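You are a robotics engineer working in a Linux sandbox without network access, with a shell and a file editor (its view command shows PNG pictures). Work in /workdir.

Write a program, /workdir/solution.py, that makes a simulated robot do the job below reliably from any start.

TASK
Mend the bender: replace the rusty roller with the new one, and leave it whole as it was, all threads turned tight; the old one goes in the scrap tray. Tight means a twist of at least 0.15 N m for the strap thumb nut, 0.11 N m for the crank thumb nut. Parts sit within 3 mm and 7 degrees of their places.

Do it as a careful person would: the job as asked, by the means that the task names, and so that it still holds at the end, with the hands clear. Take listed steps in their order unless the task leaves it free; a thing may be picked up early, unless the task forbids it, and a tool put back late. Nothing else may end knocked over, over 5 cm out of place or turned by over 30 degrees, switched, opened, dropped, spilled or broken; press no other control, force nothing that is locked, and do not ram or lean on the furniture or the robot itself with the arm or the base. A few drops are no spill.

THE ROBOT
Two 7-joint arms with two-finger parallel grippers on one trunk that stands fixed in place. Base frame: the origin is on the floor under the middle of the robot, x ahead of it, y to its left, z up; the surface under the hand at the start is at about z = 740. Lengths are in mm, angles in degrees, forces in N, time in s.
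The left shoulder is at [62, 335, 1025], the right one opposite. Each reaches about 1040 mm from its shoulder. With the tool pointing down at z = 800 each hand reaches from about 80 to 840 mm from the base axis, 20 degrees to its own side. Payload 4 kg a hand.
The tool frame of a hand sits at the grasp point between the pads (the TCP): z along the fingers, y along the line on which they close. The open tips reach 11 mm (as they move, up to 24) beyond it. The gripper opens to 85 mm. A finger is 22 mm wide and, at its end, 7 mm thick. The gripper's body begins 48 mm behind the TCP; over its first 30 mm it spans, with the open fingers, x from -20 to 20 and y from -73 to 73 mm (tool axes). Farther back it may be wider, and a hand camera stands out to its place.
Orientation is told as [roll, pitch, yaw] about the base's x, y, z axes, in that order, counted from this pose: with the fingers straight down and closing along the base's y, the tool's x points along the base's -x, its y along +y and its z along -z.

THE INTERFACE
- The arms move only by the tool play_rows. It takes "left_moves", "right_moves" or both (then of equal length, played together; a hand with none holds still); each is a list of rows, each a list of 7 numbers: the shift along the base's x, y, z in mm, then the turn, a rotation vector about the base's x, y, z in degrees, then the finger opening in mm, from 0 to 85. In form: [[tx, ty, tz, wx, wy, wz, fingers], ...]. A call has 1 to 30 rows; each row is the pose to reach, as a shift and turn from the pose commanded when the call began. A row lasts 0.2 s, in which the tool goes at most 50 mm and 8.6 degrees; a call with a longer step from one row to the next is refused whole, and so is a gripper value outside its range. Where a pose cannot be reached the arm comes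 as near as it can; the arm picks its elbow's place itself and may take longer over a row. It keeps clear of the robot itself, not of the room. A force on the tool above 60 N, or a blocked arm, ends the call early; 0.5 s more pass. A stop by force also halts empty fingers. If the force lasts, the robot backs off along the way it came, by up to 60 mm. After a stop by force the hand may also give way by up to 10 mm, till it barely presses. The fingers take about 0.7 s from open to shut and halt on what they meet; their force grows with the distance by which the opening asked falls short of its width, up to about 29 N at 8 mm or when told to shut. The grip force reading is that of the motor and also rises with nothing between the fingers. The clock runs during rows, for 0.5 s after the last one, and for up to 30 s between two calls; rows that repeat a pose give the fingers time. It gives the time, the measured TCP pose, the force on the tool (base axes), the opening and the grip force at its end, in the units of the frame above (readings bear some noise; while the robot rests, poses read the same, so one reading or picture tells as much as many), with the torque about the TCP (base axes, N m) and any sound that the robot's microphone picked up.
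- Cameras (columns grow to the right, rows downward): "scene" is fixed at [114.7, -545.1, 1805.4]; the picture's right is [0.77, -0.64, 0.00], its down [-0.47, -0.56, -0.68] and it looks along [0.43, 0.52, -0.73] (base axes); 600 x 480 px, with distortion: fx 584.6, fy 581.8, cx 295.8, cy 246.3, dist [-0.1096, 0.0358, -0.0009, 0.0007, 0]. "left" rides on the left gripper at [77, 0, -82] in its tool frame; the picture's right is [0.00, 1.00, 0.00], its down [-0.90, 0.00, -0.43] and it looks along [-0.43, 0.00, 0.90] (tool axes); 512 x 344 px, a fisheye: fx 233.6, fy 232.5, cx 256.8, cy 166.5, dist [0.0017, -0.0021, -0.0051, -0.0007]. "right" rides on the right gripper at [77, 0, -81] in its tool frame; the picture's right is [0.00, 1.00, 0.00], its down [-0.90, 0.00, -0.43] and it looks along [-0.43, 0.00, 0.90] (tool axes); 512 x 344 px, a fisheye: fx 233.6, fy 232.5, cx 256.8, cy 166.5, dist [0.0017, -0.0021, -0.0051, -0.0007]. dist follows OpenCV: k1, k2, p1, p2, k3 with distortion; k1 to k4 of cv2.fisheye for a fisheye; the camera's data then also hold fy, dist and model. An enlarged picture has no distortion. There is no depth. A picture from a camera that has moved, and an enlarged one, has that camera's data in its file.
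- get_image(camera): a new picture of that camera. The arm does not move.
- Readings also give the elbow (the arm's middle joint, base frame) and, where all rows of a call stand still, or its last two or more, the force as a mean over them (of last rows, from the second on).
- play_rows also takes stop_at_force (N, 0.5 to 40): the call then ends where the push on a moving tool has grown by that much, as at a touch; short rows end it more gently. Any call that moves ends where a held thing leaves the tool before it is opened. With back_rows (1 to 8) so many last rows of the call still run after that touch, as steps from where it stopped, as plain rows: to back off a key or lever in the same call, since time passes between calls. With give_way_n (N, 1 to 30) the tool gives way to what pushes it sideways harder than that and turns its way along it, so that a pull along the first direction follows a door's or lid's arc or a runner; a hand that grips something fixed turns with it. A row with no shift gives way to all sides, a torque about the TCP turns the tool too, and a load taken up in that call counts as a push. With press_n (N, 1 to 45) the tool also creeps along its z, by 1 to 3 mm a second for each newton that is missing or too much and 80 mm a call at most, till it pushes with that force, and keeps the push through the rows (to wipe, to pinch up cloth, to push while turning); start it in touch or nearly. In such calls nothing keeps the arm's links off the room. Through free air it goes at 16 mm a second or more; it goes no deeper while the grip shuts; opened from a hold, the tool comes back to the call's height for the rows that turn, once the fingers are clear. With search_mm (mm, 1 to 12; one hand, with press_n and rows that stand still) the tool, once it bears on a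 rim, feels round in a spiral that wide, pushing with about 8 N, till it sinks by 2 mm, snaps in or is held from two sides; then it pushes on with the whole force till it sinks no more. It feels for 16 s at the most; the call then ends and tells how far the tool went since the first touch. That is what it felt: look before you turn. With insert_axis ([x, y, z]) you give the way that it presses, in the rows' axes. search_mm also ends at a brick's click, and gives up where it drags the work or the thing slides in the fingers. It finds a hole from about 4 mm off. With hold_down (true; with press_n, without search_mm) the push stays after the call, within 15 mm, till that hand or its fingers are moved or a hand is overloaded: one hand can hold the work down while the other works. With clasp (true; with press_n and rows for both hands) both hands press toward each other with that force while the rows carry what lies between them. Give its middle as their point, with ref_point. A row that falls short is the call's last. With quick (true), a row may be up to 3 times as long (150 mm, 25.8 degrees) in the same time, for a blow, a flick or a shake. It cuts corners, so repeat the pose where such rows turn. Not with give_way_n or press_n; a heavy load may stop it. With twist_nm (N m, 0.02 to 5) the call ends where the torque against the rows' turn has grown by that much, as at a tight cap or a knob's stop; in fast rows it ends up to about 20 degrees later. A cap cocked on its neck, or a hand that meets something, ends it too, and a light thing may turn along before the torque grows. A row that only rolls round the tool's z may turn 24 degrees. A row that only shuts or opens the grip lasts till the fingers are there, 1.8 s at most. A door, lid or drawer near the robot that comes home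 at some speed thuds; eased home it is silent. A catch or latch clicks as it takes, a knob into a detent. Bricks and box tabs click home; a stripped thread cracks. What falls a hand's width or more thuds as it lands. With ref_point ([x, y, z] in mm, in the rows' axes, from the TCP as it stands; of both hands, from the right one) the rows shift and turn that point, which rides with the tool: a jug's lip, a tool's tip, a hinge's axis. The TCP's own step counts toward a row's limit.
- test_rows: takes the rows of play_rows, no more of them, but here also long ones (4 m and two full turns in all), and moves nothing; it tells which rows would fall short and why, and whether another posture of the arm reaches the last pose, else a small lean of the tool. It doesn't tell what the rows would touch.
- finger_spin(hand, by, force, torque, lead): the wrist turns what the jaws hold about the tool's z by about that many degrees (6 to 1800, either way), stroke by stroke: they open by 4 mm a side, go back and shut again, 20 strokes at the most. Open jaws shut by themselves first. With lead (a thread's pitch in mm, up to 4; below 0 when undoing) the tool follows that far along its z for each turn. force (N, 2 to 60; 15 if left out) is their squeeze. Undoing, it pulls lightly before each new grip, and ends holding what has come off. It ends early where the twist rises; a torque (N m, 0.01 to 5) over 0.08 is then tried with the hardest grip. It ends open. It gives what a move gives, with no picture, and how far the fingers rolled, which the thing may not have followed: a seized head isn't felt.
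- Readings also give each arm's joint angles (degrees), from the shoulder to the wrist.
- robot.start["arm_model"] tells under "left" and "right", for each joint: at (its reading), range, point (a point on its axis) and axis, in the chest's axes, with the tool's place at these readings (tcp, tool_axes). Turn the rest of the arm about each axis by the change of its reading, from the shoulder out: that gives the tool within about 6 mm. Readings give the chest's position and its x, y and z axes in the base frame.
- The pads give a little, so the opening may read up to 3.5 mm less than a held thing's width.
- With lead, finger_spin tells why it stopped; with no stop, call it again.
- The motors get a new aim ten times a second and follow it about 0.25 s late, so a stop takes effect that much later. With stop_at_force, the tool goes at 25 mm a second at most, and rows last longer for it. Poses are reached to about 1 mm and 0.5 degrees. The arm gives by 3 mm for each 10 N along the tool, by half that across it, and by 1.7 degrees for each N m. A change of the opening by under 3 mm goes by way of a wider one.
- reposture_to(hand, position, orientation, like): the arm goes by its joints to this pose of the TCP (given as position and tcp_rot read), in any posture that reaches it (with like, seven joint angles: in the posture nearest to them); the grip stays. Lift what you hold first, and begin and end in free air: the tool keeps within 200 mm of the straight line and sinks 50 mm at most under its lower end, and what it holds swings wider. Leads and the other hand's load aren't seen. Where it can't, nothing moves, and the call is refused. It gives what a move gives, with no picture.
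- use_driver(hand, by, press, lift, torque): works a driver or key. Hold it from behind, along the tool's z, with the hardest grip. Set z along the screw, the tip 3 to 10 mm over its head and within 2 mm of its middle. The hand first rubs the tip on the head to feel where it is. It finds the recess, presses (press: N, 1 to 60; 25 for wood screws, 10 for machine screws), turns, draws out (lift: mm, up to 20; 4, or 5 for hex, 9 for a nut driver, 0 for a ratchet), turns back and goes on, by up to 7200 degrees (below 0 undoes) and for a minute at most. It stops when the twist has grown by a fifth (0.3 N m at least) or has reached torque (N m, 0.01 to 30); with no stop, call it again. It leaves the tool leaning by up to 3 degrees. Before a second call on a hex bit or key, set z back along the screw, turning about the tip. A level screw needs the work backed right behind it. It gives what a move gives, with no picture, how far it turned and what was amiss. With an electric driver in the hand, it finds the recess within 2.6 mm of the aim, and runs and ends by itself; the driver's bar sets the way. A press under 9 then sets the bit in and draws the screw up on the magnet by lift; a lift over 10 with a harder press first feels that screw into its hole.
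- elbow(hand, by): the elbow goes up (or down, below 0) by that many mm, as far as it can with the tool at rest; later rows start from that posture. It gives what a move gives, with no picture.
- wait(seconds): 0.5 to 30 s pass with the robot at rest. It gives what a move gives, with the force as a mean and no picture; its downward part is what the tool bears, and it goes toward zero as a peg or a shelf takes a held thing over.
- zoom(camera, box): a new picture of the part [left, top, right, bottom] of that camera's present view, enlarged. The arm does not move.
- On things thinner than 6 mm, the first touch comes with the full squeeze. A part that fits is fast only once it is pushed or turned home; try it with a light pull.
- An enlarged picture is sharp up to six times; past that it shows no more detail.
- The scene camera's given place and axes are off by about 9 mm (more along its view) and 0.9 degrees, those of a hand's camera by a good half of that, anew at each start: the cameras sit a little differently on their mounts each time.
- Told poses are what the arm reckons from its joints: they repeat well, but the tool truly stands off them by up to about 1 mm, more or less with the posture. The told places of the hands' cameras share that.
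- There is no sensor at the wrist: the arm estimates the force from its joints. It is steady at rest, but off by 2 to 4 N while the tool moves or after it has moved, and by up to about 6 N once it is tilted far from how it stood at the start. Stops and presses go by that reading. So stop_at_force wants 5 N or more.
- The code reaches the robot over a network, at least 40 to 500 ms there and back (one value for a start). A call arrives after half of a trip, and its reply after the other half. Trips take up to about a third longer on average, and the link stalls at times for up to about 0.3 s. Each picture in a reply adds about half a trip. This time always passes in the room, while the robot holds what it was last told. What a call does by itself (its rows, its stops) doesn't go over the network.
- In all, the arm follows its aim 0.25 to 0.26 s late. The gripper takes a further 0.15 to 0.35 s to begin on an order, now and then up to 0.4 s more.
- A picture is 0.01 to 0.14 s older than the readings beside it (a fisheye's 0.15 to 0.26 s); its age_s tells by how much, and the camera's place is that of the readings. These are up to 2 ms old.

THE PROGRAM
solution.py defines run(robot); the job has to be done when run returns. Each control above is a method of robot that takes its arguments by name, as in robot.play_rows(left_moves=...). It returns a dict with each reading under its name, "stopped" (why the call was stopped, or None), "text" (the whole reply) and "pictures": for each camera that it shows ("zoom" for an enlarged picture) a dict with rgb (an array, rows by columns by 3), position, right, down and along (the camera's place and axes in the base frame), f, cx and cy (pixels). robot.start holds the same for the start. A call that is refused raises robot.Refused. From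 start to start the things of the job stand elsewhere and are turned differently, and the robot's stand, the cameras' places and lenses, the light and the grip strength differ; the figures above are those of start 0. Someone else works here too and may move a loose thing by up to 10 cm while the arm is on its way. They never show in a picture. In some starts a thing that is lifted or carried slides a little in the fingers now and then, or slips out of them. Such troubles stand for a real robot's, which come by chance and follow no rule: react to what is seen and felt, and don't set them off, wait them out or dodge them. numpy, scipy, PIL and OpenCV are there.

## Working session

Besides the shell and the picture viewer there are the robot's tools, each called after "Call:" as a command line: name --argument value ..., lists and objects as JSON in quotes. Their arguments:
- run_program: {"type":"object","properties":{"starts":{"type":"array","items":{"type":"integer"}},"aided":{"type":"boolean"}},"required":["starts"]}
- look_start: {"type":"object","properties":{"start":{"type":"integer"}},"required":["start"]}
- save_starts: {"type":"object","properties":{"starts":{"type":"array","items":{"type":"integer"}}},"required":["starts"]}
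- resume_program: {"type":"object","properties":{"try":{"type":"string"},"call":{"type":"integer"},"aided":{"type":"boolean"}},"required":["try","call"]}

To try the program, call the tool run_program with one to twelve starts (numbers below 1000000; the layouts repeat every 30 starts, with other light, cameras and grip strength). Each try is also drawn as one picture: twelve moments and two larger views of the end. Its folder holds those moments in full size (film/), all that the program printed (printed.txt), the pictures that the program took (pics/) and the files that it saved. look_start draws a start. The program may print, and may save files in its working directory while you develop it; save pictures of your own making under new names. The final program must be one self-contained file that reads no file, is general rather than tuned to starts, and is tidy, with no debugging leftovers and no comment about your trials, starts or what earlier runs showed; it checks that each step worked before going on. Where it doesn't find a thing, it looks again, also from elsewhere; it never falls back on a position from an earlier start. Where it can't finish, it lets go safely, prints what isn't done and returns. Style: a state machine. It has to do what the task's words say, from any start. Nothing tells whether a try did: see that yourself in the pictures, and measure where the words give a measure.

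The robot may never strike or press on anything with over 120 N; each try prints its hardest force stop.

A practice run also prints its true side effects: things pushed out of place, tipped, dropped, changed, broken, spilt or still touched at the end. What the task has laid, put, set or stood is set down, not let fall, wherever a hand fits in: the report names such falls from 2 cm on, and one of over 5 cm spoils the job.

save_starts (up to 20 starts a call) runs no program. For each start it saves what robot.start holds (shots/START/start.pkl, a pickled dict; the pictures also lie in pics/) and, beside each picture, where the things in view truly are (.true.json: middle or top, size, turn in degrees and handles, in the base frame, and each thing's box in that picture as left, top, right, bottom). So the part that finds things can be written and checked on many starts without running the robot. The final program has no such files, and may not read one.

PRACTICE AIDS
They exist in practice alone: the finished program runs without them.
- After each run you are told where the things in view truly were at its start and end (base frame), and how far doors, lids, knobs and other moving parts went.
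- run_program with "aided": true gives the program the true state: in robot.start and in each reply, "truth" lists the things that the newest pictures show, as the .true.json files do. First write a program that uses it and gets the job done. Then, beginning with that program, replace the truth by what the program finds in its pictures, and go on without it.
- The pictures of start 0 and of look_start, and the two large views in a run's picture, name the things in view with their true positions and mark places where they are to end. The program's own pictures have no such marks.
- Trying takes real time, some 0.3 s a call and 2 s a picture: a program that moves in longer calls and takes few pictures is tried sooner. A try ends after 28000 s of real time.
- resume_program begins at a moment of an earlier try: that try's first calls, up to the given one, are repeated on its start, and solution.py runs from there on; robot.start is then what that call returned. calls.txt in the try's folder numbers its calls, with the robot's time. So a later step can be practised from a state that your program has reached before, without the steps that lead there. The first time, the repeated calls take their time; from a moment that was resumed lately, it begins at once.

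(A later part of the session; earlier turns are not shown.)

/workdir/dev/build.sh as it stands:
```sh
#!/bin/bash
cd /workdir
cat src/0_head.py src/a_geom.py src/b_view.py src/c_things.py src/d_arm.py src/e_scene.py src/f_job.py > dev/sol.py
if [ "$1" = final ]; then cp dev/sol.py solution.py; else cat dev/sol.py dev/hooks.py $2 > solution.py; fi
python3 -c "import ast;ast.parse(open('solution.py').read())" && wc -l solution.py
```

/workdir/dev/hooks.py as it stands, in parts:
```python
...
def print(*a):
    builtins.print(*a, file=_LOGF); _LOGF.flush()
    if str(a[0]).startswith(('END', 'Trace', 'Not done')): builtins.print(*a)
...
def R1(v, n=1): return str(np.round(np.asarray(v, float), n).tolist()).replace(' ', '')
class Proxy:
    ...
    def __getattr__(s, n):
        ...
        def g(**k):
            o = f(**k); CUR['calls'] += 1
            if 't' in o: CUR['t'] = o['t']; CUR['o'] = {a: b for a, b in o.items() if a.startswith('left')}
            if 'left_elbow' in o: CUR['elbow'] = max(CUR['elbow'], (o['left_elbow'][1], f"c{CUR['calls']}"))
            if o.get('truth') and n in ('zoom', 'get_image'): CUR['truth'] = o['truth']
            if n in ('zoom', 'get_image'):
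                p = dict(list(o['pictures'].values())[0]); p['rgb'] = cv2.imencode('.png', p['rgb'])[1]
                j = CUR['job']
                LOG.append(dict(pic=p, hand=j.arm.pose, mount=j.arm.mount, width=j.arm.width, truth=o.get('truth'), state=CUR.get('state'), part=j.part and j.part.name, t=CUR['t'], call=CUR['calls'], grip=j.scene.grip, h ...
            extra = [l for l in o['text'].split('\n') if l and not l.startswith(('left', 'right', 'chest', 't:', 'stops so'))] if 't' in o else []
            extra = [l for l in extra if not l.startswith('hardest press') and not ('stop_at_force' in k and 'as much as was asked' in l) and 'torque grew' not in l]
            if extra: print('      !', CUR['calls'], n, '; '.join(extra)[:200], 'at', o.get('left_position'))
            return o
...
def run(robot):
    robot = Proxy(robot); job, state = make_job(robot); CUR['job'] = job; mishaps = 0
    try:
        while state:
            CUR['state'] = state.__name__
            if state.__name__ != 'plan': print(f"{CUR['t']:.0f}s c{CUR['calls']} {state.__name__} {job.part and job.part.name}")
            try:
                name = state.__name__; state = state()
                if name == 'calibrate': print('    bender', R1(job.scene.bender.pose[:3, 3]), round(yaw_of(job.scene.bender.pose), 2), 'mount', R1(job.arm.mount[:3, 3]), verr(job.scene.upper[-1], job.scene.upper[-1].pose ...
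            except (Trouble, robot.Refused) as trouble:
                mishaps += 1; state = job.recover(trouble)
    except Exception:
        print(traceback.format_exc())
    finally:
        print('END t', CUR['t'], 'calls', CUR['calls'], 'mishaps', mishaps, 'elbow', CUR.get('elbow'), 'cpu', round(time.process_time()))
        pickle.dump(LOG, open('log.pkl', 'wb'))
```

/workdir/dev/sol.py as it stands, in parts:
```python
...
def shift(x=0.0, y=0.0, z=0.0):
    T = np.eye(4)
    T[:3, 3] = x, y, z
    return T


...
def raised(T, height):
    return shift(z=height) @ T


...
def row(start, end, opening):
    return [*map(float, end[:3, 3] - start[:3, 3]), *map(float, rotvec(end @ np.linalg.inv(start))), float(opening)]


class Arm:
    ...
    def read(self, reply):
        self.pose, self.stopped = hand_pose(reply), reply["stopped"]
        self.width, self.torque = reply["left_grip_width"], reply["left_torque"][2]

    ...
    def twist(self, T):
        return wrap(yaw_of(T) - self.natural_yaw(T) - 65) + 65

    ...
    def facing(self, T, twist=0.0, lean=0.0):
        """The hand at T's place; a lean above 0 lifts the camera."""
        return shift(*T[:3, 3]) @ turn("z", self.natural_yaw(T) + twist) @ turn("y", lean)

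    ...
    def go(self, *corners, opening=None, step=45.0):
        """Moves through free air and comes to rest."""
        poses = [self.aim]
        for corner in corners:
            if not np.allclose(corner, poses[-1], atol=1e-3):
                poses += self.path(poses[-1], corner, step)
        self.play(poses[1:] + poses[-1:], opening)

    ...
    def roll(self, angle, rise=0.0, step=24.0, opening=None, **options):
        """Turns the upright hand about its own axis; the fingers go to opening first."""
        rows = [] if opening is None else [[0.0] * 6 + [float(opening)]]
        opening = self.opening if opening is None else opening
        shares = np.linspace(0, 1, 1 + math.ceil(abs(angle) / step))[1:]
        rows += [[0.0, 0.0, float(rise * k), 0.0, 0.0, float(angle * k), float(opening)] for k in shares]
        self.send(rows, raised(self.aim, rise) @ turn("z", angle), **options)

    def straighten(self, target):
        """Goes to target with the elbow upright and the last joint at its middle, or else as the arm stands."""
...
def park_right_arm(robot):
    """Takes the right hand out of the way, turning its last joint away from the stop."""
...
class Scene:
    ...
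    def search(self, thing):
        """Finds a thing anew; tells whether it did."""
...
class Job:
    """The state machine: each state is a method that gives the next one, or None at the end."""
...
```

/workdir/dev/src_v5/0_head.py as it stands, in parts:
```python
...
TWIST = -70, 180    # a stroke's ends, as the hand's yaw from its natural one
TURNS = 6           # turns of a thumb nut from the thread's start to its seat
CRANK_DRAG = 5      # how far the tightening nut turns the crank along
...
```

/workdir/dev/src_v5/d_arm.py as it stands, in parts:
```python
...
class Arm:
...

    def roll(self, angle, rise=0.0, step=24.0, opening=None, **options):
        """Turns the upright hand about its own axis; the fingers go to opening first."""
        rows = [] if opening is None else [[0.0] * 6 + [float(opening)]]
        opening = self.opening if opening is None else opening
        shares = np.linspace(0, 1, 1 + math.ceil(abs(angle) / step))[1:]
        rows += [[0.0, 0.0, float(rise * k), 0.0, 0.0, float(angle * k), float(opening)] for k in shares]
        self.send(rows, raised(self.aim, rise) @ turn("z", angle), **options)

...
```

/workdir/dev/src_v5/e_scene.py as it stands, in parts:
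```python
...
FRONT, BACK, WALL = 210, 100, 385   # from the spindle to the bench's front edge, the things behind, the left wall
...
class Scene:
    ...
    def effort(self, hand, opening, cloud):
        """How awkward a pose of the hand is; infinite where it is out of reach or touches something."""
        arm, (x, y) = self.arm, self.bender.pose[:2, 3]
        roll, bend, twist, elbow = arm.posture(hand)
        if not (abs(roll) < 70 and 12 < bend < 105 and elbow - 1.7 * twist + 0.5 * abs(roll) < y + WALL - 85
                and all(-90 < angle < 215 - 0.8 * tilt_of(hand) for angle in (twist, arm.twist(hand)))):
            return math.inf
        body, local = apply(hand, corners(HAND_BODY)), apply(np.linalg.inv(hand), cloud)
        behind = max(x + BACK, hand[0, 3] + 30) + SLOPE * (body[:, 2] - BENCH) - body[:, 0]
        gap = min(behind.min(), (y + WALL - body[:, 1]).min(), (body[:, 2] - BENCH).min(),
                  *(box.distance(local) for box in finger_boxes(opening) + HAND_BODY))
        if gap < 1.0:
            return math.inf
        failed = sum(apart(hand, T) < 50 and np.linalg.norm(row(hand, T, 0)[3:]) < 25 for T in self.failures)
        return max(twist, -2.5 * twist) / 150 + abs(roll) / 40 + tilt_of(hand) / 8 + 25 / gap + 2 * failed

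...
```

Call:
run_program --starts '[1]' --aided true

```text
start 1: the program ran to its end; ended at 337 s after 109 calls; force stops 0; side effects: none; picture: runs/030_start1/film.png
truly, at the start (base frame, mm): guide roller middle [514.0, 140.0, 780.0], turned -90.0 degrees; guide roller middle [514.0, 80.0, 780.0], turned -90.0 degrees; new roller middle [417.0, 27.0, 766.0], turned 1.0 degrees; top strap middle [546.0, 110.0, 798.0], turned -90.0 degrees; bender crank middle [516.0, 110.0, 843.0], turned 180.0 degrees; strap thumb nut middle [546.0, 168.0, 809.0], turned -90.0 degrees; strap thumb nut middle [546.0, 52.0, 809.0], turned -90.0 degrees; crank thumb nut middle [546.0, 110.0, 846.0], turned -90.0 degrees; rusty roller middle [546.0, 110.0, 798.0], turned -90.0 degrees; tray top [598.0, -91.0, 744.0], turned -71.0 degrees; scrap tray middle [598.0, -91.0, 755.0], turned -71.0 degrees; ukulele neck block middle [688.0, -290.0, 766.0], turned -90.0 degrees
truly, at the end (base frame, mm): guide roller middle [514.0, 140.0, 780.0], turned -90.0 degrees; guide roller middle [514.0, 80.0, 780.0], turned -90.0 degrees; new roller middle [417.0, 27.0, 766.0], turned 1.0 degrees; top strap middle [546.0, 110.0, 798.0], turned -90.0 degrees; bender crank middle [516.0, 110.0, 843.0], turned 180.0 degrees; strap thumb nut middle [546.0, 168.0, 809.0], turned -90.0 degrees; strap thumb nut middle [546.0, 52.0, 809.0], turned -90.0 degrees; crank thumb nut middle [546.0, 110.0, 846.0], turned -90.0 degrees; rusty roller middle [546.0, 110.0, 798.0], turned -90.0 degrees; tray top [598.0, -91.0, 744.0], turned -71.0 degrees; scrap tray middle [598.0, -91.0, 755.0], turned -71.0 degrees; leaflet middle [859.0, 183.0, 873.0], turned -84.0 degrees
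END t 336.6 calls 109 mishaps 0 elbow (436.0, 'c19') cpu 1
```

```bash
cd /workdir && cat runs/030_start1/log.txt | cut -c1-170
```

```text
0s c0 test bender
[[-175.0, 175.0], [-126.0, 126.0], [-175.0, 175.0], [2.0, 145.0], [-175.0, 175.0], [-117.0, 117.0], [-175.0, 175.0]]
range -70 180
straight                 twist     0 elbow [255.9, 273.8, 1392.9] model 268 j [18.0,29.0,-1.0,71.0,1.0,80.0,-0.0] t 12.7
at high                  twist   180 elbow [266.0, 153.9, 1346.8] model 257 j [42.0,39.0,41.0,86.0,-27.0,65.0,-157.0] t 18.8
waited                   twist   180 elbow [265.9, 155.0, 1346.8] model 257 j [42.0,39.0,41.0,86.0,-27.0,65.0,-157.0] t 22.4
slow stroke              twist   -60 elbow [310.1, 312.0, 1362.8] model 258 j [6.0,37.0,-21.0,85.0,14.0,60.0,49.0] t 29.7
waited                   twist   -60 elbow [310.1, 312.0, 1362.8] model 258 j [6.0,37.0,-21.0,85.0,14.0,60.0,49.0] t 33.4
back, go                 twist   180 elbow [253.9, 165.0, 1360.0] model 260 j [42.0,37.0,40.0,83.0,-24.0,69.0,-160.0] t 40.8
homed                    twist   180 elbow [265.0, 158.1, 1350.2] model 256 j [41.0,39.0,39.0,86.0,-26.0,64.0,-158.0] t 43.3
stroke                   twist   -71 elbow [390.0, 436.0, 1263.9] model 257 j [-16.0,56.0,-73.0,84.0,54.0,79.0,30.0] t 48.7
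return                   twist   180 elbow [260.0, 51.8, 1269.0] model 257 j [56.0,54.0,75.0,87.0,-52.0,80.0,-138.0] t 53.6
stroke                   twist   -70 elbow [385.9, 433.1, 1269.8] model 257 j [-16.0,55.0,-71.0,84.0,53.0,78.0,31.0] t 58.2
return                   twist   180 elbow [261.1, 42.9, 1258.0] model 256 j [57.0,56.0,78.0,87.0,-54.0,82.0,-137.0] t 63.0
stroke                   twist   -71 elbow [383.9, 430.3, 1274.0] model 257 j [-16.0,54.0,-70.0,84.0,52.0,77.0,32.0] t 67.8
return                   twist   180 elbow [259.1, 46.9, 1264.9] model 256 j [56.0,54.0,77.0,87.0,-53.0,80.0,-138.0] t 72.6
plain stroke             twist   -70 elbow [381.0, 426.8, 1279.0] model 256 j [-15.0,54.0,-68.0,84.0,50.0,76.0,32.0] t 76.8
return                   twist   180 elbow [261.0, 38.9, 1252.9] model 256 j [57.0,56.0,80.0,87.0,-55.0,83.0,-136.0] t 81.6
plain stroke             twist   -70 elbow [378.0, 424.1, 1284.1] model 257 j [-15.0,53.0,-67.0,84.0,49.0,76.0,33.0] t 86.6
return                   twist   180 elbow [258.0, 48.0, 1267.0] model 256 j [56.0,54.0,76.0,88.0,-53.0,80.0,-138.0] t 91.4
range -40 180
straight                 twist    -0 elbow [254.0, 268.0, 1392.8] model 269 j [19.0,29.0,2.0,71.0,-1.0,80.0,1.0] t 100.8
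at high                  twist   180 elbow [264.1, 150.0, 1346.1] model 256 j [43.0,40.0,42.0,86.0,-28.0,65.0,-157.0] t 106.9
waited                   twist   180 elbow [263.1, 150.1, 1346.1] model 256 j [43.0,40.0,42.0,86.0,-28.0,65.0,-156.0] t 110.6
slow stroke              twist   -30 elbow [301.2, 289.0, 1367.1] model 256 j [11.0,36.0,-12.0,86.0,8.0,60.0,24.0] t 117.8
waited                   twist   -30 elbow [301.2, 289.0, 1367.1] model 256 j [11.0,36.0,-12.0,86.0,8.0,59.0,24.0] t 121.5
back, go                 twist   180 elbow [253.3, 163.0, 1358.9] model 260 j [42.0,37.0,41.0,83.0,-25.0,70.0,-159.0] t 128.3
homed                    twist   180 elbow [264.0, 156.0, 1349.0] model 257 j [42.0,39.0,40.0,87.0,-27.0,64.0,-157.0] t 130.8
stroke                   twist   -40 elbow [379.9, 425.1, 1280.9] model 256 j [-15.0,53.0,-68.0,84.0,50.0,76.0,3.0] t 134.7
return                   twist   180 elbow [259.0, 56.0, 1274.1] model 257 j [56.0,53.0,74.0,87.0,-51.0,79.0,-139.0] t 139.0
stroke                   twist   -40 elbow [374.0, 418.0, 1291.0] model 256 j [-14.0,52.0,-64.0,84.0,48.0,74.0,4.0] t 143.3
return                   twist   180 elbow [259.1, 52.0, 1270.1] model 258 j [56.0,54.0,76.0,87.0,-53.0,80.0,-138.0] t 147.7
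stroke                   twist   -40 elbow [367.9, 411.0, 1299.9] model 257 j [-13.0,50.0,-61.0,84.0,45.0,73.0,6.0] t 151.8
return                   twist   180 elbow [259.0, 47.1, 1263.9] model 256 j [56.0,54.0,77.0,87.0,-53.0,81.0,-138.0] t 156.3
plain stroke             twist   -40 elbow [371.0, 415.2, 1295.1] model 256 j [-14.0,51.0,-63.0,84.0,46.0,74.0,5.0] t 160.0
return                   twist   180 elbow [261.1, 43.9, 1258.9] model 258 j [57.0,55.0,78.0,88.0,-55.0,82.0,-136.0] t 164.3
plain stroke             twist   -40 elbow [372.1, 415.9, 1293.8] model 256 j [-14.0,51.0,-63.0,84.0,46.0,74.0,5.0] t 168.7
return                   twist   180 elbow [260.1, 43.8, 1260.0] model 256 j [57.0,55.0,78.0,87.0,-54.0,82.0,-137.0] t 173.1
range -20 190
straight                 twist     0 elbow [255.1, 271.9, 1393.0] model 269 j [18.0,29.0,-0.0,71.0,0.0,80.0,0.0] t 182.4
at high                  twist   190 elbow [263.1, 148.1, 1345.1] model 256 j [43.0,40.0,43.0,87.0,-29.0,65.0,-166.0] t 188.7
waited                   twist   190 elbow [263.1, 148.1, 1345.1] model 256 j [43.0,40.0,43.0,87.0,-28.0,65.0,-166.0] t 192.4
slow stroke              twist   -10 elbow [298.9, 280.9, 1368.1] model 257 j [13.0,36.0,-9.0,85.0,6.0,59.0,6.0] t 199.6
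waited                   twist   -10 elbow [299.0, 279.8, 1368.0] model 257 j [13.0,36.0,-9.0,85.0,6.0,59.0,6.0] t 203.3
back, go                 twist   190 elbow [251.8, 159.0, 1357.9] model 261 j [43.0,37.0,43.0,84.0,-26.0,69.0,-168.0] t 209.9
homed                    twist   190 elbow [263.0, 152.0, 1347.1] model 256 j [43.0,39.0,42.0,87.0,-28.0,64.0,-167.0] t 212.4
stroke                   twist   -20 elbow [384.0, 430.0, 1273.9] model 257 j [-16.0,54.0,-70.0,84.0,52.0,77.0,-19.0] t 216.2
return                   twist   190 elbow [264.0, 33.0, 1242.0] model 257 j [57.0,58.0,82.0,87.0,-58.0,85.0,-144.0] t 220.8
stroke                   twist   -20 elbow [383.9, 430.0, 1273.9] model 257 j [-16.0,54.0,-70.0,84.0,52.0,77.0,-19.0] t 225.7
return                   twist   190 elbow [264.0, 33.2, 1242.9] model 257 j [57.0,58.0,82.0,87.0,-58.0,85.0,-144.0] t 230.4
stroke                   twist   -20 elbow [386.1, 429.0, 1272.2] model 255 j [-15.0,55.0,-70.0,84.0,52.0,78.0,-19.0] t 235.1
return                   twist   190 elbow [264.9, 33.0, 1241.9] model 257 j [57.0,58.0,82.0,87.0,-57.0,85.0,-145.0] t 239.8
plain stroke             twist   -20 elbow [385.0, 429.9, 1274.0] model 256 j [-15.0,55.0,-70.0,84.0,52.0,77.0,-19.0] t 243.9
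return                   twist   190 elbow [264.1, 33.1, 1241.9] model 256 j [57.0,58.0,82.0,87.0,-57.0,85.0,-145.0] t 248.3
plain stroke             twist   -20 elbow [385.0, 430.0, 1273.0] model 256 j [-15.0,55.0,-70.0,84.0,52.0,77.0,-19.0] t 253.0
return                   twist   190 elbow [262.9, 31.9, 1242.1] model 256 j [58.0,58.0,82.0,87.0,-58.0,85.0,-145.0] t 257.1
range 0 190
straight                 twist     0 elbow [254.1, 271.1, 1393.1] model 268 j [18.0,29.0,0.0,71.0,0.0,80.0,0.0] t 266.9
at high                  twist   190 elbow [264.1, 147.0, 1344.0] model 256 j [43.0,40.0,43.0,86.0,-29.0,65.0,-166.0] t 273.3
waited                   twist   190 elbow [264.1, 147.0, 1344.0] model 256 j [43.0,40.0,43.0,86.0,-29.0,65.0,-166.0] t 276.9
slow stroke              twist    10 elbow [293.1, 268.0, 1368.8] model 257 j [16.0,35.0,-3.0,86.0,2.0,59.0,-11.0] t 284.2
waited                   twist    10 elbow [293.1, 268.0, 1368.8] model 257 j [16.0,35.0,-3.0,86.0,2.0,59.0,-11.0] t 287.9
back, go                 twist   190 elbow [253.1, 159.2, 1357.0] model 261 j [43.0,37.0,43.0,83.0,-26.0,70.0,-168.0] t 294.7
homed                    twist   190 elbow [263.8, 151.1, 1345.9] model 256 j [43.0,40.0,42.0,86.0,-28.0,65.0,-167.0] t 297.2
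stroke                   twist    -0 elbow [366.1, 408.9, 1303.2] model 257 j [-13.0,49.0,-60.0,84.0,44.0,72.0,-33.0] t 300.6
return                   twist   190 elbow [260.3, 44.0, 1260.0] model 255 j [57.0,55.0,78.0,87.0,-54.0,82.0,-147.0] t 304.5
stroke                   twist     0 elbow [364.9, 408.9, 1303.0] model 257 j [-13.0,49.0,-60.0,84.0,44.0,72.0,-33.0] t 308.9
return                   twist   190 elbow [260.0, 43.8, 1260.8] model 256 j [57.0,55.0,78.0,87.0,-54.0,82.0,-147.0] t 312.7
stroke                   twist    -0 elbow [366.1, 409.9, 1301.9] model 257 j [-13.0,50.0,-60.0,84.0,44.0,72.0,-33.0] t 316.4
return                   twist   190 elbow [261.0, 45.0, 1259.8] model 256 j [56.0,55.0,78.0,87.0,-54.0,82.0,-147.0] t 320.8
plain stroke             twist     0 elbow [367.0, 408.1, 1301.9] model 256 j [-13.0,50.0,-60.0,84.0,44.0,72.0,-34.0] t 324.6
return                   twist   190 elbow [259.8, 44.8, 1261.8] model 257 j [57.0,55.0,78.0,88.0,-54.0,81.0,-147.0] t 329.0
plain stroke             twist    -0 elbow [366.8, 411.1, 1300.0] model 258 j [-13.0,50.0,-61.0,84.0,44.0,72.0,-33.0] t 332.9
return                   twist   190 elbow [260.1, 45.0, 1261.0] model 256 j [57.0,55.0,78.0,87.0,-54.0,81.0,-147.0] t 336.6
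END t 336.6 calls 109 mishaps 0 elbow (436.0, 'c19') cpu 1
```

```bash
cd /workdir && cat > dev/x7.py <<'EOF'
def make_job(robot):
    job = Job(robot); arm = job.arm
    def tell(label):
        o = CUR['o']; print(f"{label:18s} twist {arm.twist(arm.pose):5.0f} elbow {R1(o['left_elbow'],0)} off {R1(row(arm.aim, arm.pose, 0)[:6])} j {R1(o['left_joint angles'], 0)} t {CUR['t']:.1f}")
    def test():
        park_right_arm(robot)
        place = shift(546, 168, 900); low, high = -70, 180
        for step in (8.7, 10, 12, 14, 16, 18, 21):
            print('step', step)
            arm.go(raised(arm.aim, max(0, 1000 - arm.aim[2, 3])))
            arm.straighten(arm.facing(raised(place, 130), 0))
            arm.go(arm.facing(place, high)); tell('at high')
            for _ in range(2):
                arm.roll(low - high, step=step, opening=0, twist_nm=0.35); tell('stroke')
                arm.roll(high - low, step=step, opening=35); tell('return')
    return job, test
EOF
dev/build.sh dev dev/x7.py
```

```text
1764 solution.py
```

Call:
run_program --starts '[1]' --aided true

```text
start 1: the program ran to its end; ended at 272 s after 57 calls; force stops 0; side effects: none; picture: runs/031_start1/film.png
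truly, at the start (base frame, mm): guide roller middle [514.0, 140.0, 780.0], turned -90.0 degrees; guide roller middle [514.0, 80.0, 780.0], turned -90.0 degrees; new roller middle [417.0, 27.0, 766.0], turned 1.0 degrees; top strap middle [546.0, 110.0, 798.0], turned -90.0 degrees; bender crank middle [516.0, 110.0, 843.0], turned 180.0 degrees; strap thumb nut middle [546.0, 168.0, 809.0], turned -90.0 degrees; strap thumb nut middle [546.0, 52.0, 809.0], turned -90.0 degrees; crank thumb nut middle [546.0, 110.0, 846.0], turned -90.0 degrees; rusty roller middle [546.0, 110.0, 798.0], turned -90.0 degrees; tray top [598.0, -91.0, 744.0], turned -71.0 degrees; scrap tray middle [598.0, -91.0, 755.0], turned -71.0 degrees; ukulele neck block middle [688.0, -290.0, 766.0], turned -90.0 degrees
truly, at the end (base frame, mm): guide roller middle [514.0, 140.0, 780.0], turned -90.0 degrees; guide roller middle [514.0, 80.0, 780.0], turned -90.0 degrees; new roller middle [417.0, 27.0, 766.0], turned 1.0 degrees; top strap middle [546.0, 110.0, 798.0], turned -90.0 degrees; bender crank middle [516.0, 110.0, 843.0], turned 180.0 degrees; strap thumb nut middle [546.0, 168.0, 809.0], turned -90.0 degrees; strap thumb nut middle [546.0, 52.0, 809.0], turned -90.0 degrees; crank thumb nut middle [546.0, 110.0, 846.0], turned -90.0 degrees; rusty roller middle [546.0, 110.0, 798.0], turned -90.0 degrees; tray top [598.0, -91.0, 744.0], turned -71.0 degrees; scrap tray middle [598.0, -91.0, 755.0], turned -71.0 degrees; leaflet middle [859.0, 183.0, 873.0], turned -84.0 degrees
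END t 272.4 calls 57 mishaps 0 elbow (434.3, 'c56') cpu 1
```

```bash
cd /workdir && cat runs/031_start1/log.txt | cut -c1-170
```

```text
0s c0 test bender
step 8.7
at high            twist   180 elbow [264.0,153.0,1347.0] off [-0.1,0.6,-1.2,0.1,0.1,0.3] j [42.0,39.0,41.0,87.0,-27.0,64.0,-157.0] t 18.8
stroke             twist   -70 elbow [315.0,316.0,1360.0] off [-0.1,0.4,-0.8,0.2,0.2,0.3] j [4.0,38.0,-23.0,85.0,16.0,61.0,57.0] t 26.2
return             twist   180 elbow [264.0,153.0,1347.0] off [0.5,0.0,-0.7,0.1,-0.1,0.5] j [42.0,39.0,41.0,87.0,-28.0,64.0,-157.0] t 33.4
stroke             twist   -70 elbow [315.0,316.0,1360.0] off [0.0,-0.1,-1.1,0.2,0.2,0.1] j [5.0,38.0,-23.0,85.0,16.0,61.0,58.0] t 40.7
return             twist   180 elbow [264.0,152.0,1347.0] off [0.1,0.2,-1.1,0.2,-0.1,0.4] j [43.0,39.0,41.0,87.0,-28.0,64.0,-157.0] t 48.0
step 10
at high            twist   180 elbow [263.0,153.0,1348.0] off [-0.7,0.6,-0.5,-0.2,-0.2,-0.2] j [42.0,39.0,41.0,87.0,-28.0,64.0,-156.0] t 64.4
stroke             twist   -70 elbow [312.0,316.0,1361.0] off [0.0,0.1,-0.3,0.0,-0.3,-0.4] j [4.0,37.0,-23.0,85.0,16.0,60.0,58.0] t 70.9
return             twist   180 elbow [264.0,153.0,1348.0] off [-0.1,0.6,-0.2,-0.0,-0.1,0.1] j [42.0,39.0,41.0,87.0,-28.0,64.0,-157.0] t 77.4
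stroke             twist   -70 elbow [312.0,317.0,1361.0] off [-0.3,0.6,-0.3,-0.1,-0.2,-0.2] j [4.0,37.0,-23.0,85.0,16.0,61.0,58.0] t 83.6
return             twist   180 elbow [264.0,153.0,1348.0] off [0.2,0.4,-0.5,-0.1,-0.1,0.1] j [42.0,39.0,41.0,87.0,-28.0,64.0,-157.0] t 90.2
step 12
at high            twist   180 elbow [264.0,152.0,1347.0] off [-0.2,0.2,0.2,0.1,0.2,0.0] j [42.0,40.0,41.0,86.0,-28.0,65.0,-157.0] t 106.6
stroke             twist   -70 elbow [313.0,316.0,1361.0] off [-0.3,-0.1,0.6,-0.1,-0.0,-0.3] j [4.0,37.0,-23.0,85.0,16.0,61.0,58.0] t 112.0
return             twist   180 elbow [263.0,152.0,1347.0] off [-0.5,0.0,0.2,0.1,-0.0,0.3] j [43.0,39.0,42.0,87.0,-28.0,65.0,-157.0] t 117.7
stroke             twist   -70 elbow [313.0,315.0,1361.0] off [-0.3,-0.4,1.2,-0.0,0.1,0.0] j [5.0,37.0,-23.0,85.0,16.0,61.0,58.0] t 123.3
return             twist   180 elbow [264.0,153.0,1347.0] off [0.2,0.4,0.2,0.0,0.1,0.1] j [42.0,39.0,41.0,86.0,-28.0,65.0,-157.0] t 128.9
step 14
at high            twist   180 elbow [264.0,153.0,1347.0] off [-0.2,0.4,0.1,0.0,0.1,-0.1] j [42.0,39.0,41.0,87.0,-28.0,65.0,-156.0] t 145.3
stroke             twist   -70 elbow [314.0,320.0,1360.0] off [0.2,0.3,0.7,0.1,-0.4,0.0] j [4.0,38.0,-25.0,85.0,17.0,61.0,56.0] t 150.5
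return             twist   180 elbow [257.0,76.0,1297.0] off [-0.3,-0.1,0.3,0.0,-0.2,0.4] j [54.0,49.0,67.0,87.0,-46.0,74.0,-143.0] t 155.7
stroke             twist   -70 elbow [311.0,313.0,1362.0] off [-0.2,-0.2,0.4,-0.1,-0.2,-0.3] j [5.0,37.0,-22.0,85.0,15.0,60.0,59.0] t 160.8
return             twist   181 elbow [257.0,66.0,1287.0] off [-0.4,-0.8,1.1,-0.1,-0.3,0.4] j [55.0,51.0,70.0,87.0,-49.0,77.0,-141.0] t 165.8
step 16
at high            twist   180 elbow [265.0,151.0,1346.0] off [0.3,0.1,-0.4,0.0,0.3,-0.3] j [42.0,40.0,42.0,86.0,-28.0,65.0,-156.0] t 181.5
stroke             twist   -70 elbow [362.0,403.0,1309.0] off [0.3,-0.6,0.5,-0.2,-0.1,-0.3] j [-12.0,48.0,-58.0,84.0,42.0,71.0,38.0] t 186.6
return             twist   180 elbow [259.0,51.0,1270.0] off [-0.2,-0.9,0.4,0.4,0.1,-0.1] j [56.0,54.0,75.0,87.0,-52.0,80.0,-139.0] t 191.6
stroke             twist   -71 elbow [362.0,404.0,1309.0] off [0.4,-0.1,0.6,-0.1,-0.0,-0.5] j [-12.0,48.0,-58.0,84.0,42.0,71.0,38.0] t 196.7
return             twist   180 elbow [259.0,52.0,1271.0] off [0.0,-0.9,0.5,0.2,-0.1,-0.2] j [56.0,53.0,75.0,87.0,-52.0,80.0,-138.0] t 201.8
step 18
at high            twist   180 elbow [264.0,152.0,1347.0] off [-0.3,-0.1,-0.1,0.0,0.1,0.0] j [43.0,40.0,41.0,86.0,-28.0,65.0,-157.0] t 217.3
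stroke             twist   -70 elbow [384.0,430.0,1274.0] off [0.3,0.4,-0.3,-0.1,0.1,-0.1] j [-16.0,54.0,-69.0,84.0,51.0,77.0,32.0] t 222.4
return             twist   180 elbow [260.0,42.0,1257.0] off [0.6,-0.7,0.4,0.3,-0.2,0.1] j [57.0,56.0,79.0,87.0,-54.0,82.0,-137.0] t 227.3
stroke             twist   -70 elbow [378.0,424.0,1284.0] off [0.5,0.5,-0.6,-0.2,-0.1,0.0] j [-15.0,53.0,-67.0,84.0,49.0,75.0,33.0] t 232.1
return             twist   180 elbow [263.0,38.0,1251.0] off [-0.2,-0.5,-0.1,0.1,0.2,0.1] j [57.0,57.0,80.0,87.0,-56.0,84.0,-136.0] t 237.1
step 21
at high            twist   180 elbow [265.0,154.0,1347.0] off [0.4,-0.3,-0.5,0.3,0.1,-0.2] j [42.0,39.0,41.0,86.0,-27.0,65.0,-157.0] t 252.5
stroke             twist   -70 elbow [373.0,420.0,1291.0] off [0.2,0.0,0.5,-0.3,-0.1,-0.3] j [-14.0,52.0,-64.0,84.0,47.0,74.0,35.0] t 257.6
return             twist   180 elbow [263.0,34.0,1244.0] off [-0.2,-0.4,0.4,0.7,0.1,0.2] j [57.0,58.0,82.0,87.0,-56.0,84.0,-136.0] t 262.5
stroke             twist   -70 elbow [388.0,434.0,1267.0] off [0.2,0.2,0.2,-0.2,0.3,-0.3] j [-16.0,56.0,-72.0,84.0,53.0,79.0,31.0] t 267.4
return             twist   180 elbow [260.0,42.0,1257.0] off [0.2,-0.4,-0.1,0.5,-0.2,0.0] j [57.0,56.0,79.0,87.0,-54.0,82.0,-137.0] t 272.4
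END t 272.4 calls 57 mishaps 0 elbow (434.3, 'c56') cpu 1
```

```bash
cd /workdir && grep -n -B8 -A6 '! 586' runs/028_start0/log.txt | cut -c1-220; grep -h 'grip lean\|down lean' runs/02[5-9]_start*/log.txt | wc -l; cat > dev/t22.py <<'EOF'
import glob,re,numpy as np
rows=[]
for f in glob.glob('/workdir/runs/02[3-9]_start*/log.txt'):
    t=open(f).read(); m=re.search(r'bender \[([\d.]+),([\d.]+)',t)
    if not m: continue
    by=float(m.group(2))
    for l in t.split('\n'):
        m=re.search(r'(grip|down) lean (-?\d+).* wj \[([^\]]*)\] j \[([^\]]*)\] e ([-\d.]+)',l)
        if m:
            wj=list(map(float,m.group(3).replace('inf','1e9').split(',')))
            if wj[0]<1e8: rows.append([by,float(m.group(2)),*wj,float(m.group(5)),*map(float,m.group(4).split(','))])
A=np.array(rows); print(len(A))
by,lean,roll,bend,tw,el,e=A[:,:7].T
gap=by+385-e
pred=el-1.7*tw+0.5*abs(roll)
for i in np.argsort(gap)[:25]: print('gap %.0f lean %.0f roll %.0f bend %.0f tw %.0f model %.0f real %.0f pred %.0f'%(gap[i],lean[i],roll[i],bend[i],tw[i],el[i],e[i],pred[i]),A[i,7:])
X=np.c_[np.ones(len(A)),np.minimum(tw,0),np.maximum(tw,0),np.minimum(roll,0),np.maximum(roll,0),(el-300)]
c=np.linalg.lstsq(X,e-el,rcond=None)[0]; r=e-el-X@c; print(c.round(2), r.std(), np.sort(r)[-8:].round())
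for i in np.argsort(-r)[:10]: print('res %.0f gap %.0f lean %.0f roll %.0f bend %.0f tw %.0f model %.0f real %.0f pred %.0f'%(r[i],gap[i],lean[i],roll[i],bend[i],tw[i],el[i],e[i],pred[i]),A[i,7:])
EOF
python3 dev/t22.py
```

```text
189-1375s c566 get_clear crank thumb nut
190-1382s c569 survey crank thumb nut
191-    search crank thumb nut
192-    make#83 x1 crank thumb nut met 0.89 at [669.3,346.9,740.0] tilt 0 err [-0.5,-1.1,0.5] tilt 180
193-    make#85 x2 crank thumb nut met 0.93 at [669.6,348.2,755.0] tilt 180 err [-0.5,0.2,0.5] tilt 180
194-1402s c577 take crank thumb nut
195-    see#86 crank thumb nut met 0.96 at [669.5,348.1,755.0] yaw 0.0 tilt 180 err [-0.7,0.1,0.5] tilt 180
196-    see#87 crank thumb nut met 0.95 at [669.4,348.7,755.0] yaw 0.0 tilt 180 err [-0.8,0.7,0.5] tilt 180
197:      ! 586 play_rows the left upper arm leant on something, up to 6 N at [664.0, 353.2, 768.1]
198-      ! 587 play_rows the left upper arm leant on something, up to 9 N at [664.0, 352.8, 768.0]
199-    grip lean -35 width 30.1 off [0.3,-1.1,0.9,-0.1,-0.5,-0.1] wj [67.0,33.0,60.0,430.0] j [-26.0,53.0,-14.0,95.0,-53.0,25.0,-68.0] e 484.0
200-1428s c587 lift crank thumb nut
201-      ! 588 play_rows the left upper arm leant on something, up to 9 N at [663.3, 354.1, 817.2]
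202-1431s c588 park crank thumb nut
203-    down lean 30 rest 115 off [0.6,-0.1,-0.1,-0.2,0.3,0.1] wj [-1.0,102.0,177.0,355.0] j [3.0,74.0,28.0,31.0,-22.0,108.0,-168.0] e 315.8
174
174
gap 61 lean -35 roll 67 bend 33 tw 60 model 430 real 484 pred 362 [-26.  53. -14.  95. -53.  25. -68.]
gap 98 lean -35 roll -2 bend 83 tw -8 model 385 real 448 pred 400 [-18.  58. -20.  72.  16.  88.  -2.]
gap 104 lean -25 roll 15 bend 59 tw 20 model 409 real 441 pred 382 [-20.  49.  -8.  96.  -8.  58. -26.]
gap 110 lean -15 roll 4 bend 66 tw 13 model 413 real 435 pred 393 [-17.  56.  -6.  73.   1.  66. -17.]
gap 125 lean -35 roll -2 bend 80 tw -3 model 357 real 421 pred 363 [-14.  58. -19.  76.  15.  84.  -8.]
gap 134 lean -0 roll -0 bend 27 tw -13 model 379 real 412 pred 401 [-18.  37.  -9. 116.  12.  27.   2.]
gap 134 lean -0 roll -0 bend 28 tw -12 model 378 real 412 pred 398 [-17.  38.  -9. 115.  12.  28.   2.]
gap 134 lean -0 roll -0 bend 27 tw -15 model 379 real 412 pred 404 [-18.  37.  -9. 116.  11.  27.   5.]
gap 135 lean -0 roll -0 bend 28 tw -13 model 378 real 411 pred 400 [-17.  38.  -9. 115.  12.  28.   2.]
gap 135 lean -0 roll -0 bend 28 tw -13 model 379 real 411 pred 401 [-17.  38.  -9. 115.  11.  28.   4.]
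gap 137 lean -35 roll -2 bend 76 tw -7 model 377 real 409 pred 390 [-13.  52.  -9.  84.   8.  79.   2.]
gap 138 lean -35 roll -2 bend 81 tw -8 model 386 real 408 pred 401 [-12.  55.  -6.  76.   6.  85.   6.]
gap 138 lean -0 roll -0 bend 21 tw -44 model 362 real 408 pred 437 [-18.  35. -14. 125.  20.  22.  25.]
gap 138 lean -0 roll -0 bend 26 tw -12 model 378 real 408 pred 398 [-17.  36.  -8. 119.  11.  26.   3.]
gap 141 lean -35 roll 70 bend 38 tw 28 model 322 real 404 pred 309 [-13.  48. -20. 117. -52.  25. -42.]
gap 141 lean -35 roll -2 bend 83 tw -8 model 385 real 405 pred 400 [-12.  57.  -6.  72.   7.  87.   5.]
gap 142 lean -35 roll -2 bend 81 tw -8 model 386 real 404 pred 401 [-12.  55.  -5.  76.   6.  84.   6.]
gap 142 lean -35 roll -2 bend 81 tw -8 model 386 real 404 pred 401 [-12.  55.  -5.  77.   6.  84.   6.]
gap 142 lean -35 roll -2 bend 83 tw -8 model 385 real 404 pred 400 [-11.  56.  -5.  73.   6.  86.   5.]
gap 143 lean -0 roll -0 bend 20 tw -40 model 364 real 403 pred 432 [-17.  34. -12. 127.  19.  21.  22.]
gap 144 lean -0 roll -0 bend 22 tw -35 model 359 real 401 pred 418 [-16.  36. -12. 122.  18.  24.  18.]
gap 146 lean -0 roll -0 bend 19 tw -41 model 362 real 400 pred 432 [-16.  34. -11. 128.  19.  20.  23.]
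gap 148 lean -0 roll -0 bend 17 tw -39 model 365 real 398 pred 431 [-16.  32. -10. 132.  18.  17.  22.]
gap 149 lean -0 roll -0 bend 17 tw -39 model 364 real 397 pred 430 [-16.  32. -10. 132.  18.  17.  22.]
gap 150 lean -35 roll 8 bend 72 tw 4 model 279 real 345 pred 276 [ -2.  51. -18.  90.   3.  75. -15.]
[26.03 -0.4  -0.56  1.02  1.07 -0.12] 28.10209327808898 [43. 43. 43. 45. 46. 46. 51. 53.]
res 53 gap 574 lean 50 roll -61 bend 60 tw 145 model -1 real -28 pred -217 [  84.   59.   27.   92.   38.   47. -128.]
res 51 gap 543 lean 50 roll -48 bend 62 tw 161 model 31 real 2 pred -219 [  75.   54.   22.  106.   32.   53. -145.]
res 46 gap 98 lean -35 roll -2 bend 83 tw -8 model 385 real 448 pred 400 [-18.  58. -20.  72.  16.  88.  -2.]
res 46 gap 125 lean -35 roll -2 bend 80 tw -3 model 357 real 421 pred 363 [-14.  58. -19.  76.  15.  84.  -8.]
res 45 gap 572 lean 50 roll -57 bend 66 tw 129 model -5 real -27 pred -196 [  76.   61.   22.   77.   38.   56. -117.]
res 43 gap 214 lean 30 roll -3 bend 102 tw 175 model 372 real 331 pred 76 [   1.   74.   28.   32.  -21.  107. -165.]
res 43 gap 214 lean 30 roll -3 bend 102 tw 175 model 372 real 331 pred 76 [   1.   74.   29.   31.  -22.  108. -166.]
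res 43 gap 545 lean 50 roll -54 bend 70 tw 128 model -32 real -49 pred -223 [  78.   67.   21.   64.   34.   63. -117.]
res 42 gap 229 lean 30 roll -1 bend 102 tw 177 model 355 real 316 pred 55 [   3.   74.   28.   31.  -22.  108. -168.]
res 38 gap 607 lean 50 roll -31 bend 94 tw 148 model -55 real -62 pred -291 [  85.   69.   18.   58.   17.   90. -138.]
```

```bash
cd /workdir && cat dev/ed.py && python3 - <<'EOF'
exec(open('dev/ed.py').read())
import re
p='src/d_arm.py'; s=open(p).read()
old='''    def roll(self, angle, rise=0.0, step=24.0, opening=None, **options):
        """Turns the upright hand about its own axis; the fingers go to opening first."""
'''
new='''    def roll(self, angle, rise=0.0, opening=None, **options):
        """Turns the upright hand about its own axis; the fingers go to opening first."""
'''
assert old in s; s=s.replace(old,new)
old='math.ceil(abs(angle) / step))[1:]'
assert old in s; s=s.replace(old,'math.ceil(abs(angle) / ROLL_STEP))[1:]')
open(p,'w').write(s)
p='src/0_head.py'; s=open(p).read()
old="TURNS = 6 "
s=s.replace(old,"ROLL_STEP = 11      # turn of a stroke in one row; a faster one would swing the elbow out to the wall\n"+old)
open(p,'w').write(s)
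p='src/e_scene.py'; s=open(p).read()
old='''        if not (abs(roll) < 70 and 12 < bend < 105 and elbow - 1.7 * twist + 0.5 * abs(roll) < y + WALL - 85
'''
new='''        elbow += max(-twist, -twist / 2) + max(roll, 0)     # the arm swings it aside to spare the wrist
        if not (abs(roll) < 70 and 12 < bend < 105 and elbow < y + WALL - 125
'''
assert old in s; s=s.replace(old,new)
open(p,'w').write(s)
p='dev/hooks.py'; s=open(p).read()
s=s.replace("            if extra: print(","            CUR['leant'] = CUR.get('leant', 0) + any('leant' in l or 'blocked' in l or 'crack' in l for l in extra)\n            if extra: print(")
s=s.replace("'elbow', CUR.get('elbow'),","'elbow', CUR.get('elbow'), 'leant', CUR.get('leant'),")
open(p,'w').write(s)
EOF
grep -n 'step=' src/f_job.py; awk 'length>120' src/*.py; dev/build.sh; python3 -c "
import math
inf=math.inf
print(inf+max(-inf,-inf/2)+max(inf,0))"; cat dev/t19.py | head -50
```

```text
def sub(path, a, b):
    path='/workdir/'+path; s=open(path).read(); assert s.count(a)==1, (path,s.count(a),a); open(path,'w').write(s.replace(a,b))
def between(path, a, b, new):
    path='/workdir/'+path; s=open(path).read(); i=s.index(a); j=s.index(b,i); open(path,'w').write(s[:i]+new+s[j:])
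144:        arm.play(arm.path(arm.aim, way @ arm.aim, step=5), press_n=5)
1751 solution.py
nan
exec(open("/workdir/dev/t12.py").read().split("\nif __name__")[0])
import glob,os
for d in sorted(glob.glob('/workdir/runs/02[27]_start*'))[int(sys.argv[1])::2]:
    L=load(os.path.basename(d)); e=[e for e in L if e['state']=='take'][0]
    ov=[e for e in L if e['state']=='survey' and e['pic'].get('model')=='fisheye'][0]
    j=Job(R); s=j.scene; s.overview=getview(ov)
    for t in s.things: t.pose=e['poses'][t.name]
    s.set_bender(s.bender.pose); b=s.bender.pose[:2,3]; out=[]
    for p in s.upper[::-1]:
        j.part=p; p.where=IN_HAND; s.held=p
        if p.pitch: s.grip=shift(z=p.shape.depth-TIP)@np.linalg.inv(p.shape.contacts[0])
        else:
            s.held=None; h=min(s.holds(p),key=lambda o:o[0])[1]; s.held=p; s.grip=between_pads(p.shape,np.linalg.inv(h)@p.pose)
        ef,h=s.parking(LEAN); p.pose=h@s.grip; p.where=LOOSE; s.held=None
        room=cKDTree(s.cloud(p)[:,:2]).query(apply(p.pose,p.shape.points)[:,:2])[0].min()
        out.append(f"{np.round(p.shape.middle(p.pose)[:2]-b).astype(int).tolist()}r{room:.0f}e{ef:.0f}".replace(', ',','))
    print(d[-2:],np.round(b).astype(int),*out,flush=True)
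```

```bash
cd /workdir && nproc && (timeout 500 python3 dev/t19.py 0 > /tmp/a0 2>&1 & timeout 500 python3 dev/t19.py 1 > /tmp/a1 2>&1; wait); cat /tmp/a0 /tmp/a1
```

```text
2
30 [596 160] [-90,-165]r48e8 [-15,240]r108e7 [-120,-60]r36e9 [-135,15]r51e9 [-30,165]r46e9
32 [597 111] [-60,-165]r45e6 [-15,240]r81e8 [0,-150]r35e8 [-75,-240]r41e8 [-15,165]r48e9
34 [545 160] [-15,165]r51e6 [-15,240]r54e8 [-75,150]r35e8 [-15,-150]r36e8 [-90,-225]r48e9
36 [596 110] [-45,180]r62e6 [-15,240]r37e9 [-15,-150]r33e8 [-120,-45]r36e10 [-90,-225]r48e9
38 [646 210] [-60,-240]r49e7 [0,225]r37e10 [-15,165]r41e7 [-90,-165]r53e7 [-135,30]r48e10
40 [496 210] [-60,-165]r51e6 [-45,150]r39e9 [-60,-240]r45e8 [45,165]r37e8 [-15,270]r78e9
42 [546 160] [-45,-165]r51e6 [-15,240]r129e7 [-60,-240]r38e8 [15,-150]r35e8 [-15,165]r48e9
44 [546 210] [-45,165]r52e7 [-15,240]r49e8 [30,-150]r39e8 [15,-225]r53e7 [-60,-225]r48e8
46 [546 110] [-45,165]r51e6 [-30,240]r49e8 [-105,-135]r36e9 [-135,-15]r51e9 [-45,-240]r40e8
48 [645 110] [-15,165]r51e6 [-15,240]r54e8 [-90,150]r42e8 [45,165]r33e9 [-60,-240]r70e7
50 [546 110] [0,165]r46e7 [-15,240]r50e8 [-135,-15]r51e9 [-120,-120]r40e9 [-60,-240]r55e8
52 [496 159] [-15,240]r127e7 [-120,-180]r52e11 [-120,-60]r36e10 [-120,105]r36e9 [-15,165]r45e8
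31 [546 109] [-75,-165]r47e7 [0,255]r144e8 [-60,-240]r50e7 [-135,0]r51e9 [-30,165]r51e8
33 [546 160] [-15,180]r66e6 [-15,255]r54e8 [0,-165]r40e7 [-75,150]r39e8 [-75,-225]r48e8
35 [496 110] [-30,195]r81e5 [0,255]r37e10 [30,165]r40e7 [-90,-150]r42e8 [-15,-240]r52e7
37 [596 160] [-15,165]r51e6 [-75,210]r53e10 [0,-150]r39e8 [45,165]r33e9 [-75,-225]r48e8
39 [445 160] [-45,150]r36e8 [-30,225]r54e8 [30,165]r43e8 [-120,-60]r36e9 [-105,-225]r58e9
41 [647 110] [-15,165]r51e6 [-15,240]r54e8 [-90,150]r42e8 [45,165]r33e9 [-60,-240]r69e7
43 [546 110] [-15,180]r66e6 [0,255]r54e9 [0,-150]r39e7 [-90,150]r42e8 [-60,-240]r37e8
45 [546 110] [-90,-165]r46e8 [-15,240]r129e7 [-60,-240]r39e8 [-135,-15]r51e9 [-15,165]r48e9
47 [546 110] [-45,-240]r60e6 [-15,240]r129e7 [30,-210]r54e7 [-105,-150]r42e8 [-15,165]r48e9
49 [496 160] [-60,-240]r72e6 [-15,240]r129e7 [-75,-165]r45e7 [0,-240]r33e8 [-15,165]r48e9
51 [646 160] [-90,-150]r39e9 [-105,-240]r36e12 [-30,150]r36e8 [-15,210]r38e8 [-135,15]r48e11
53 [646 210] [-45,150]r36e8 [-75,210]r46e10 [-105,-150]r39e9 [-120,-45]r35e9 [30,210]r40e9
```

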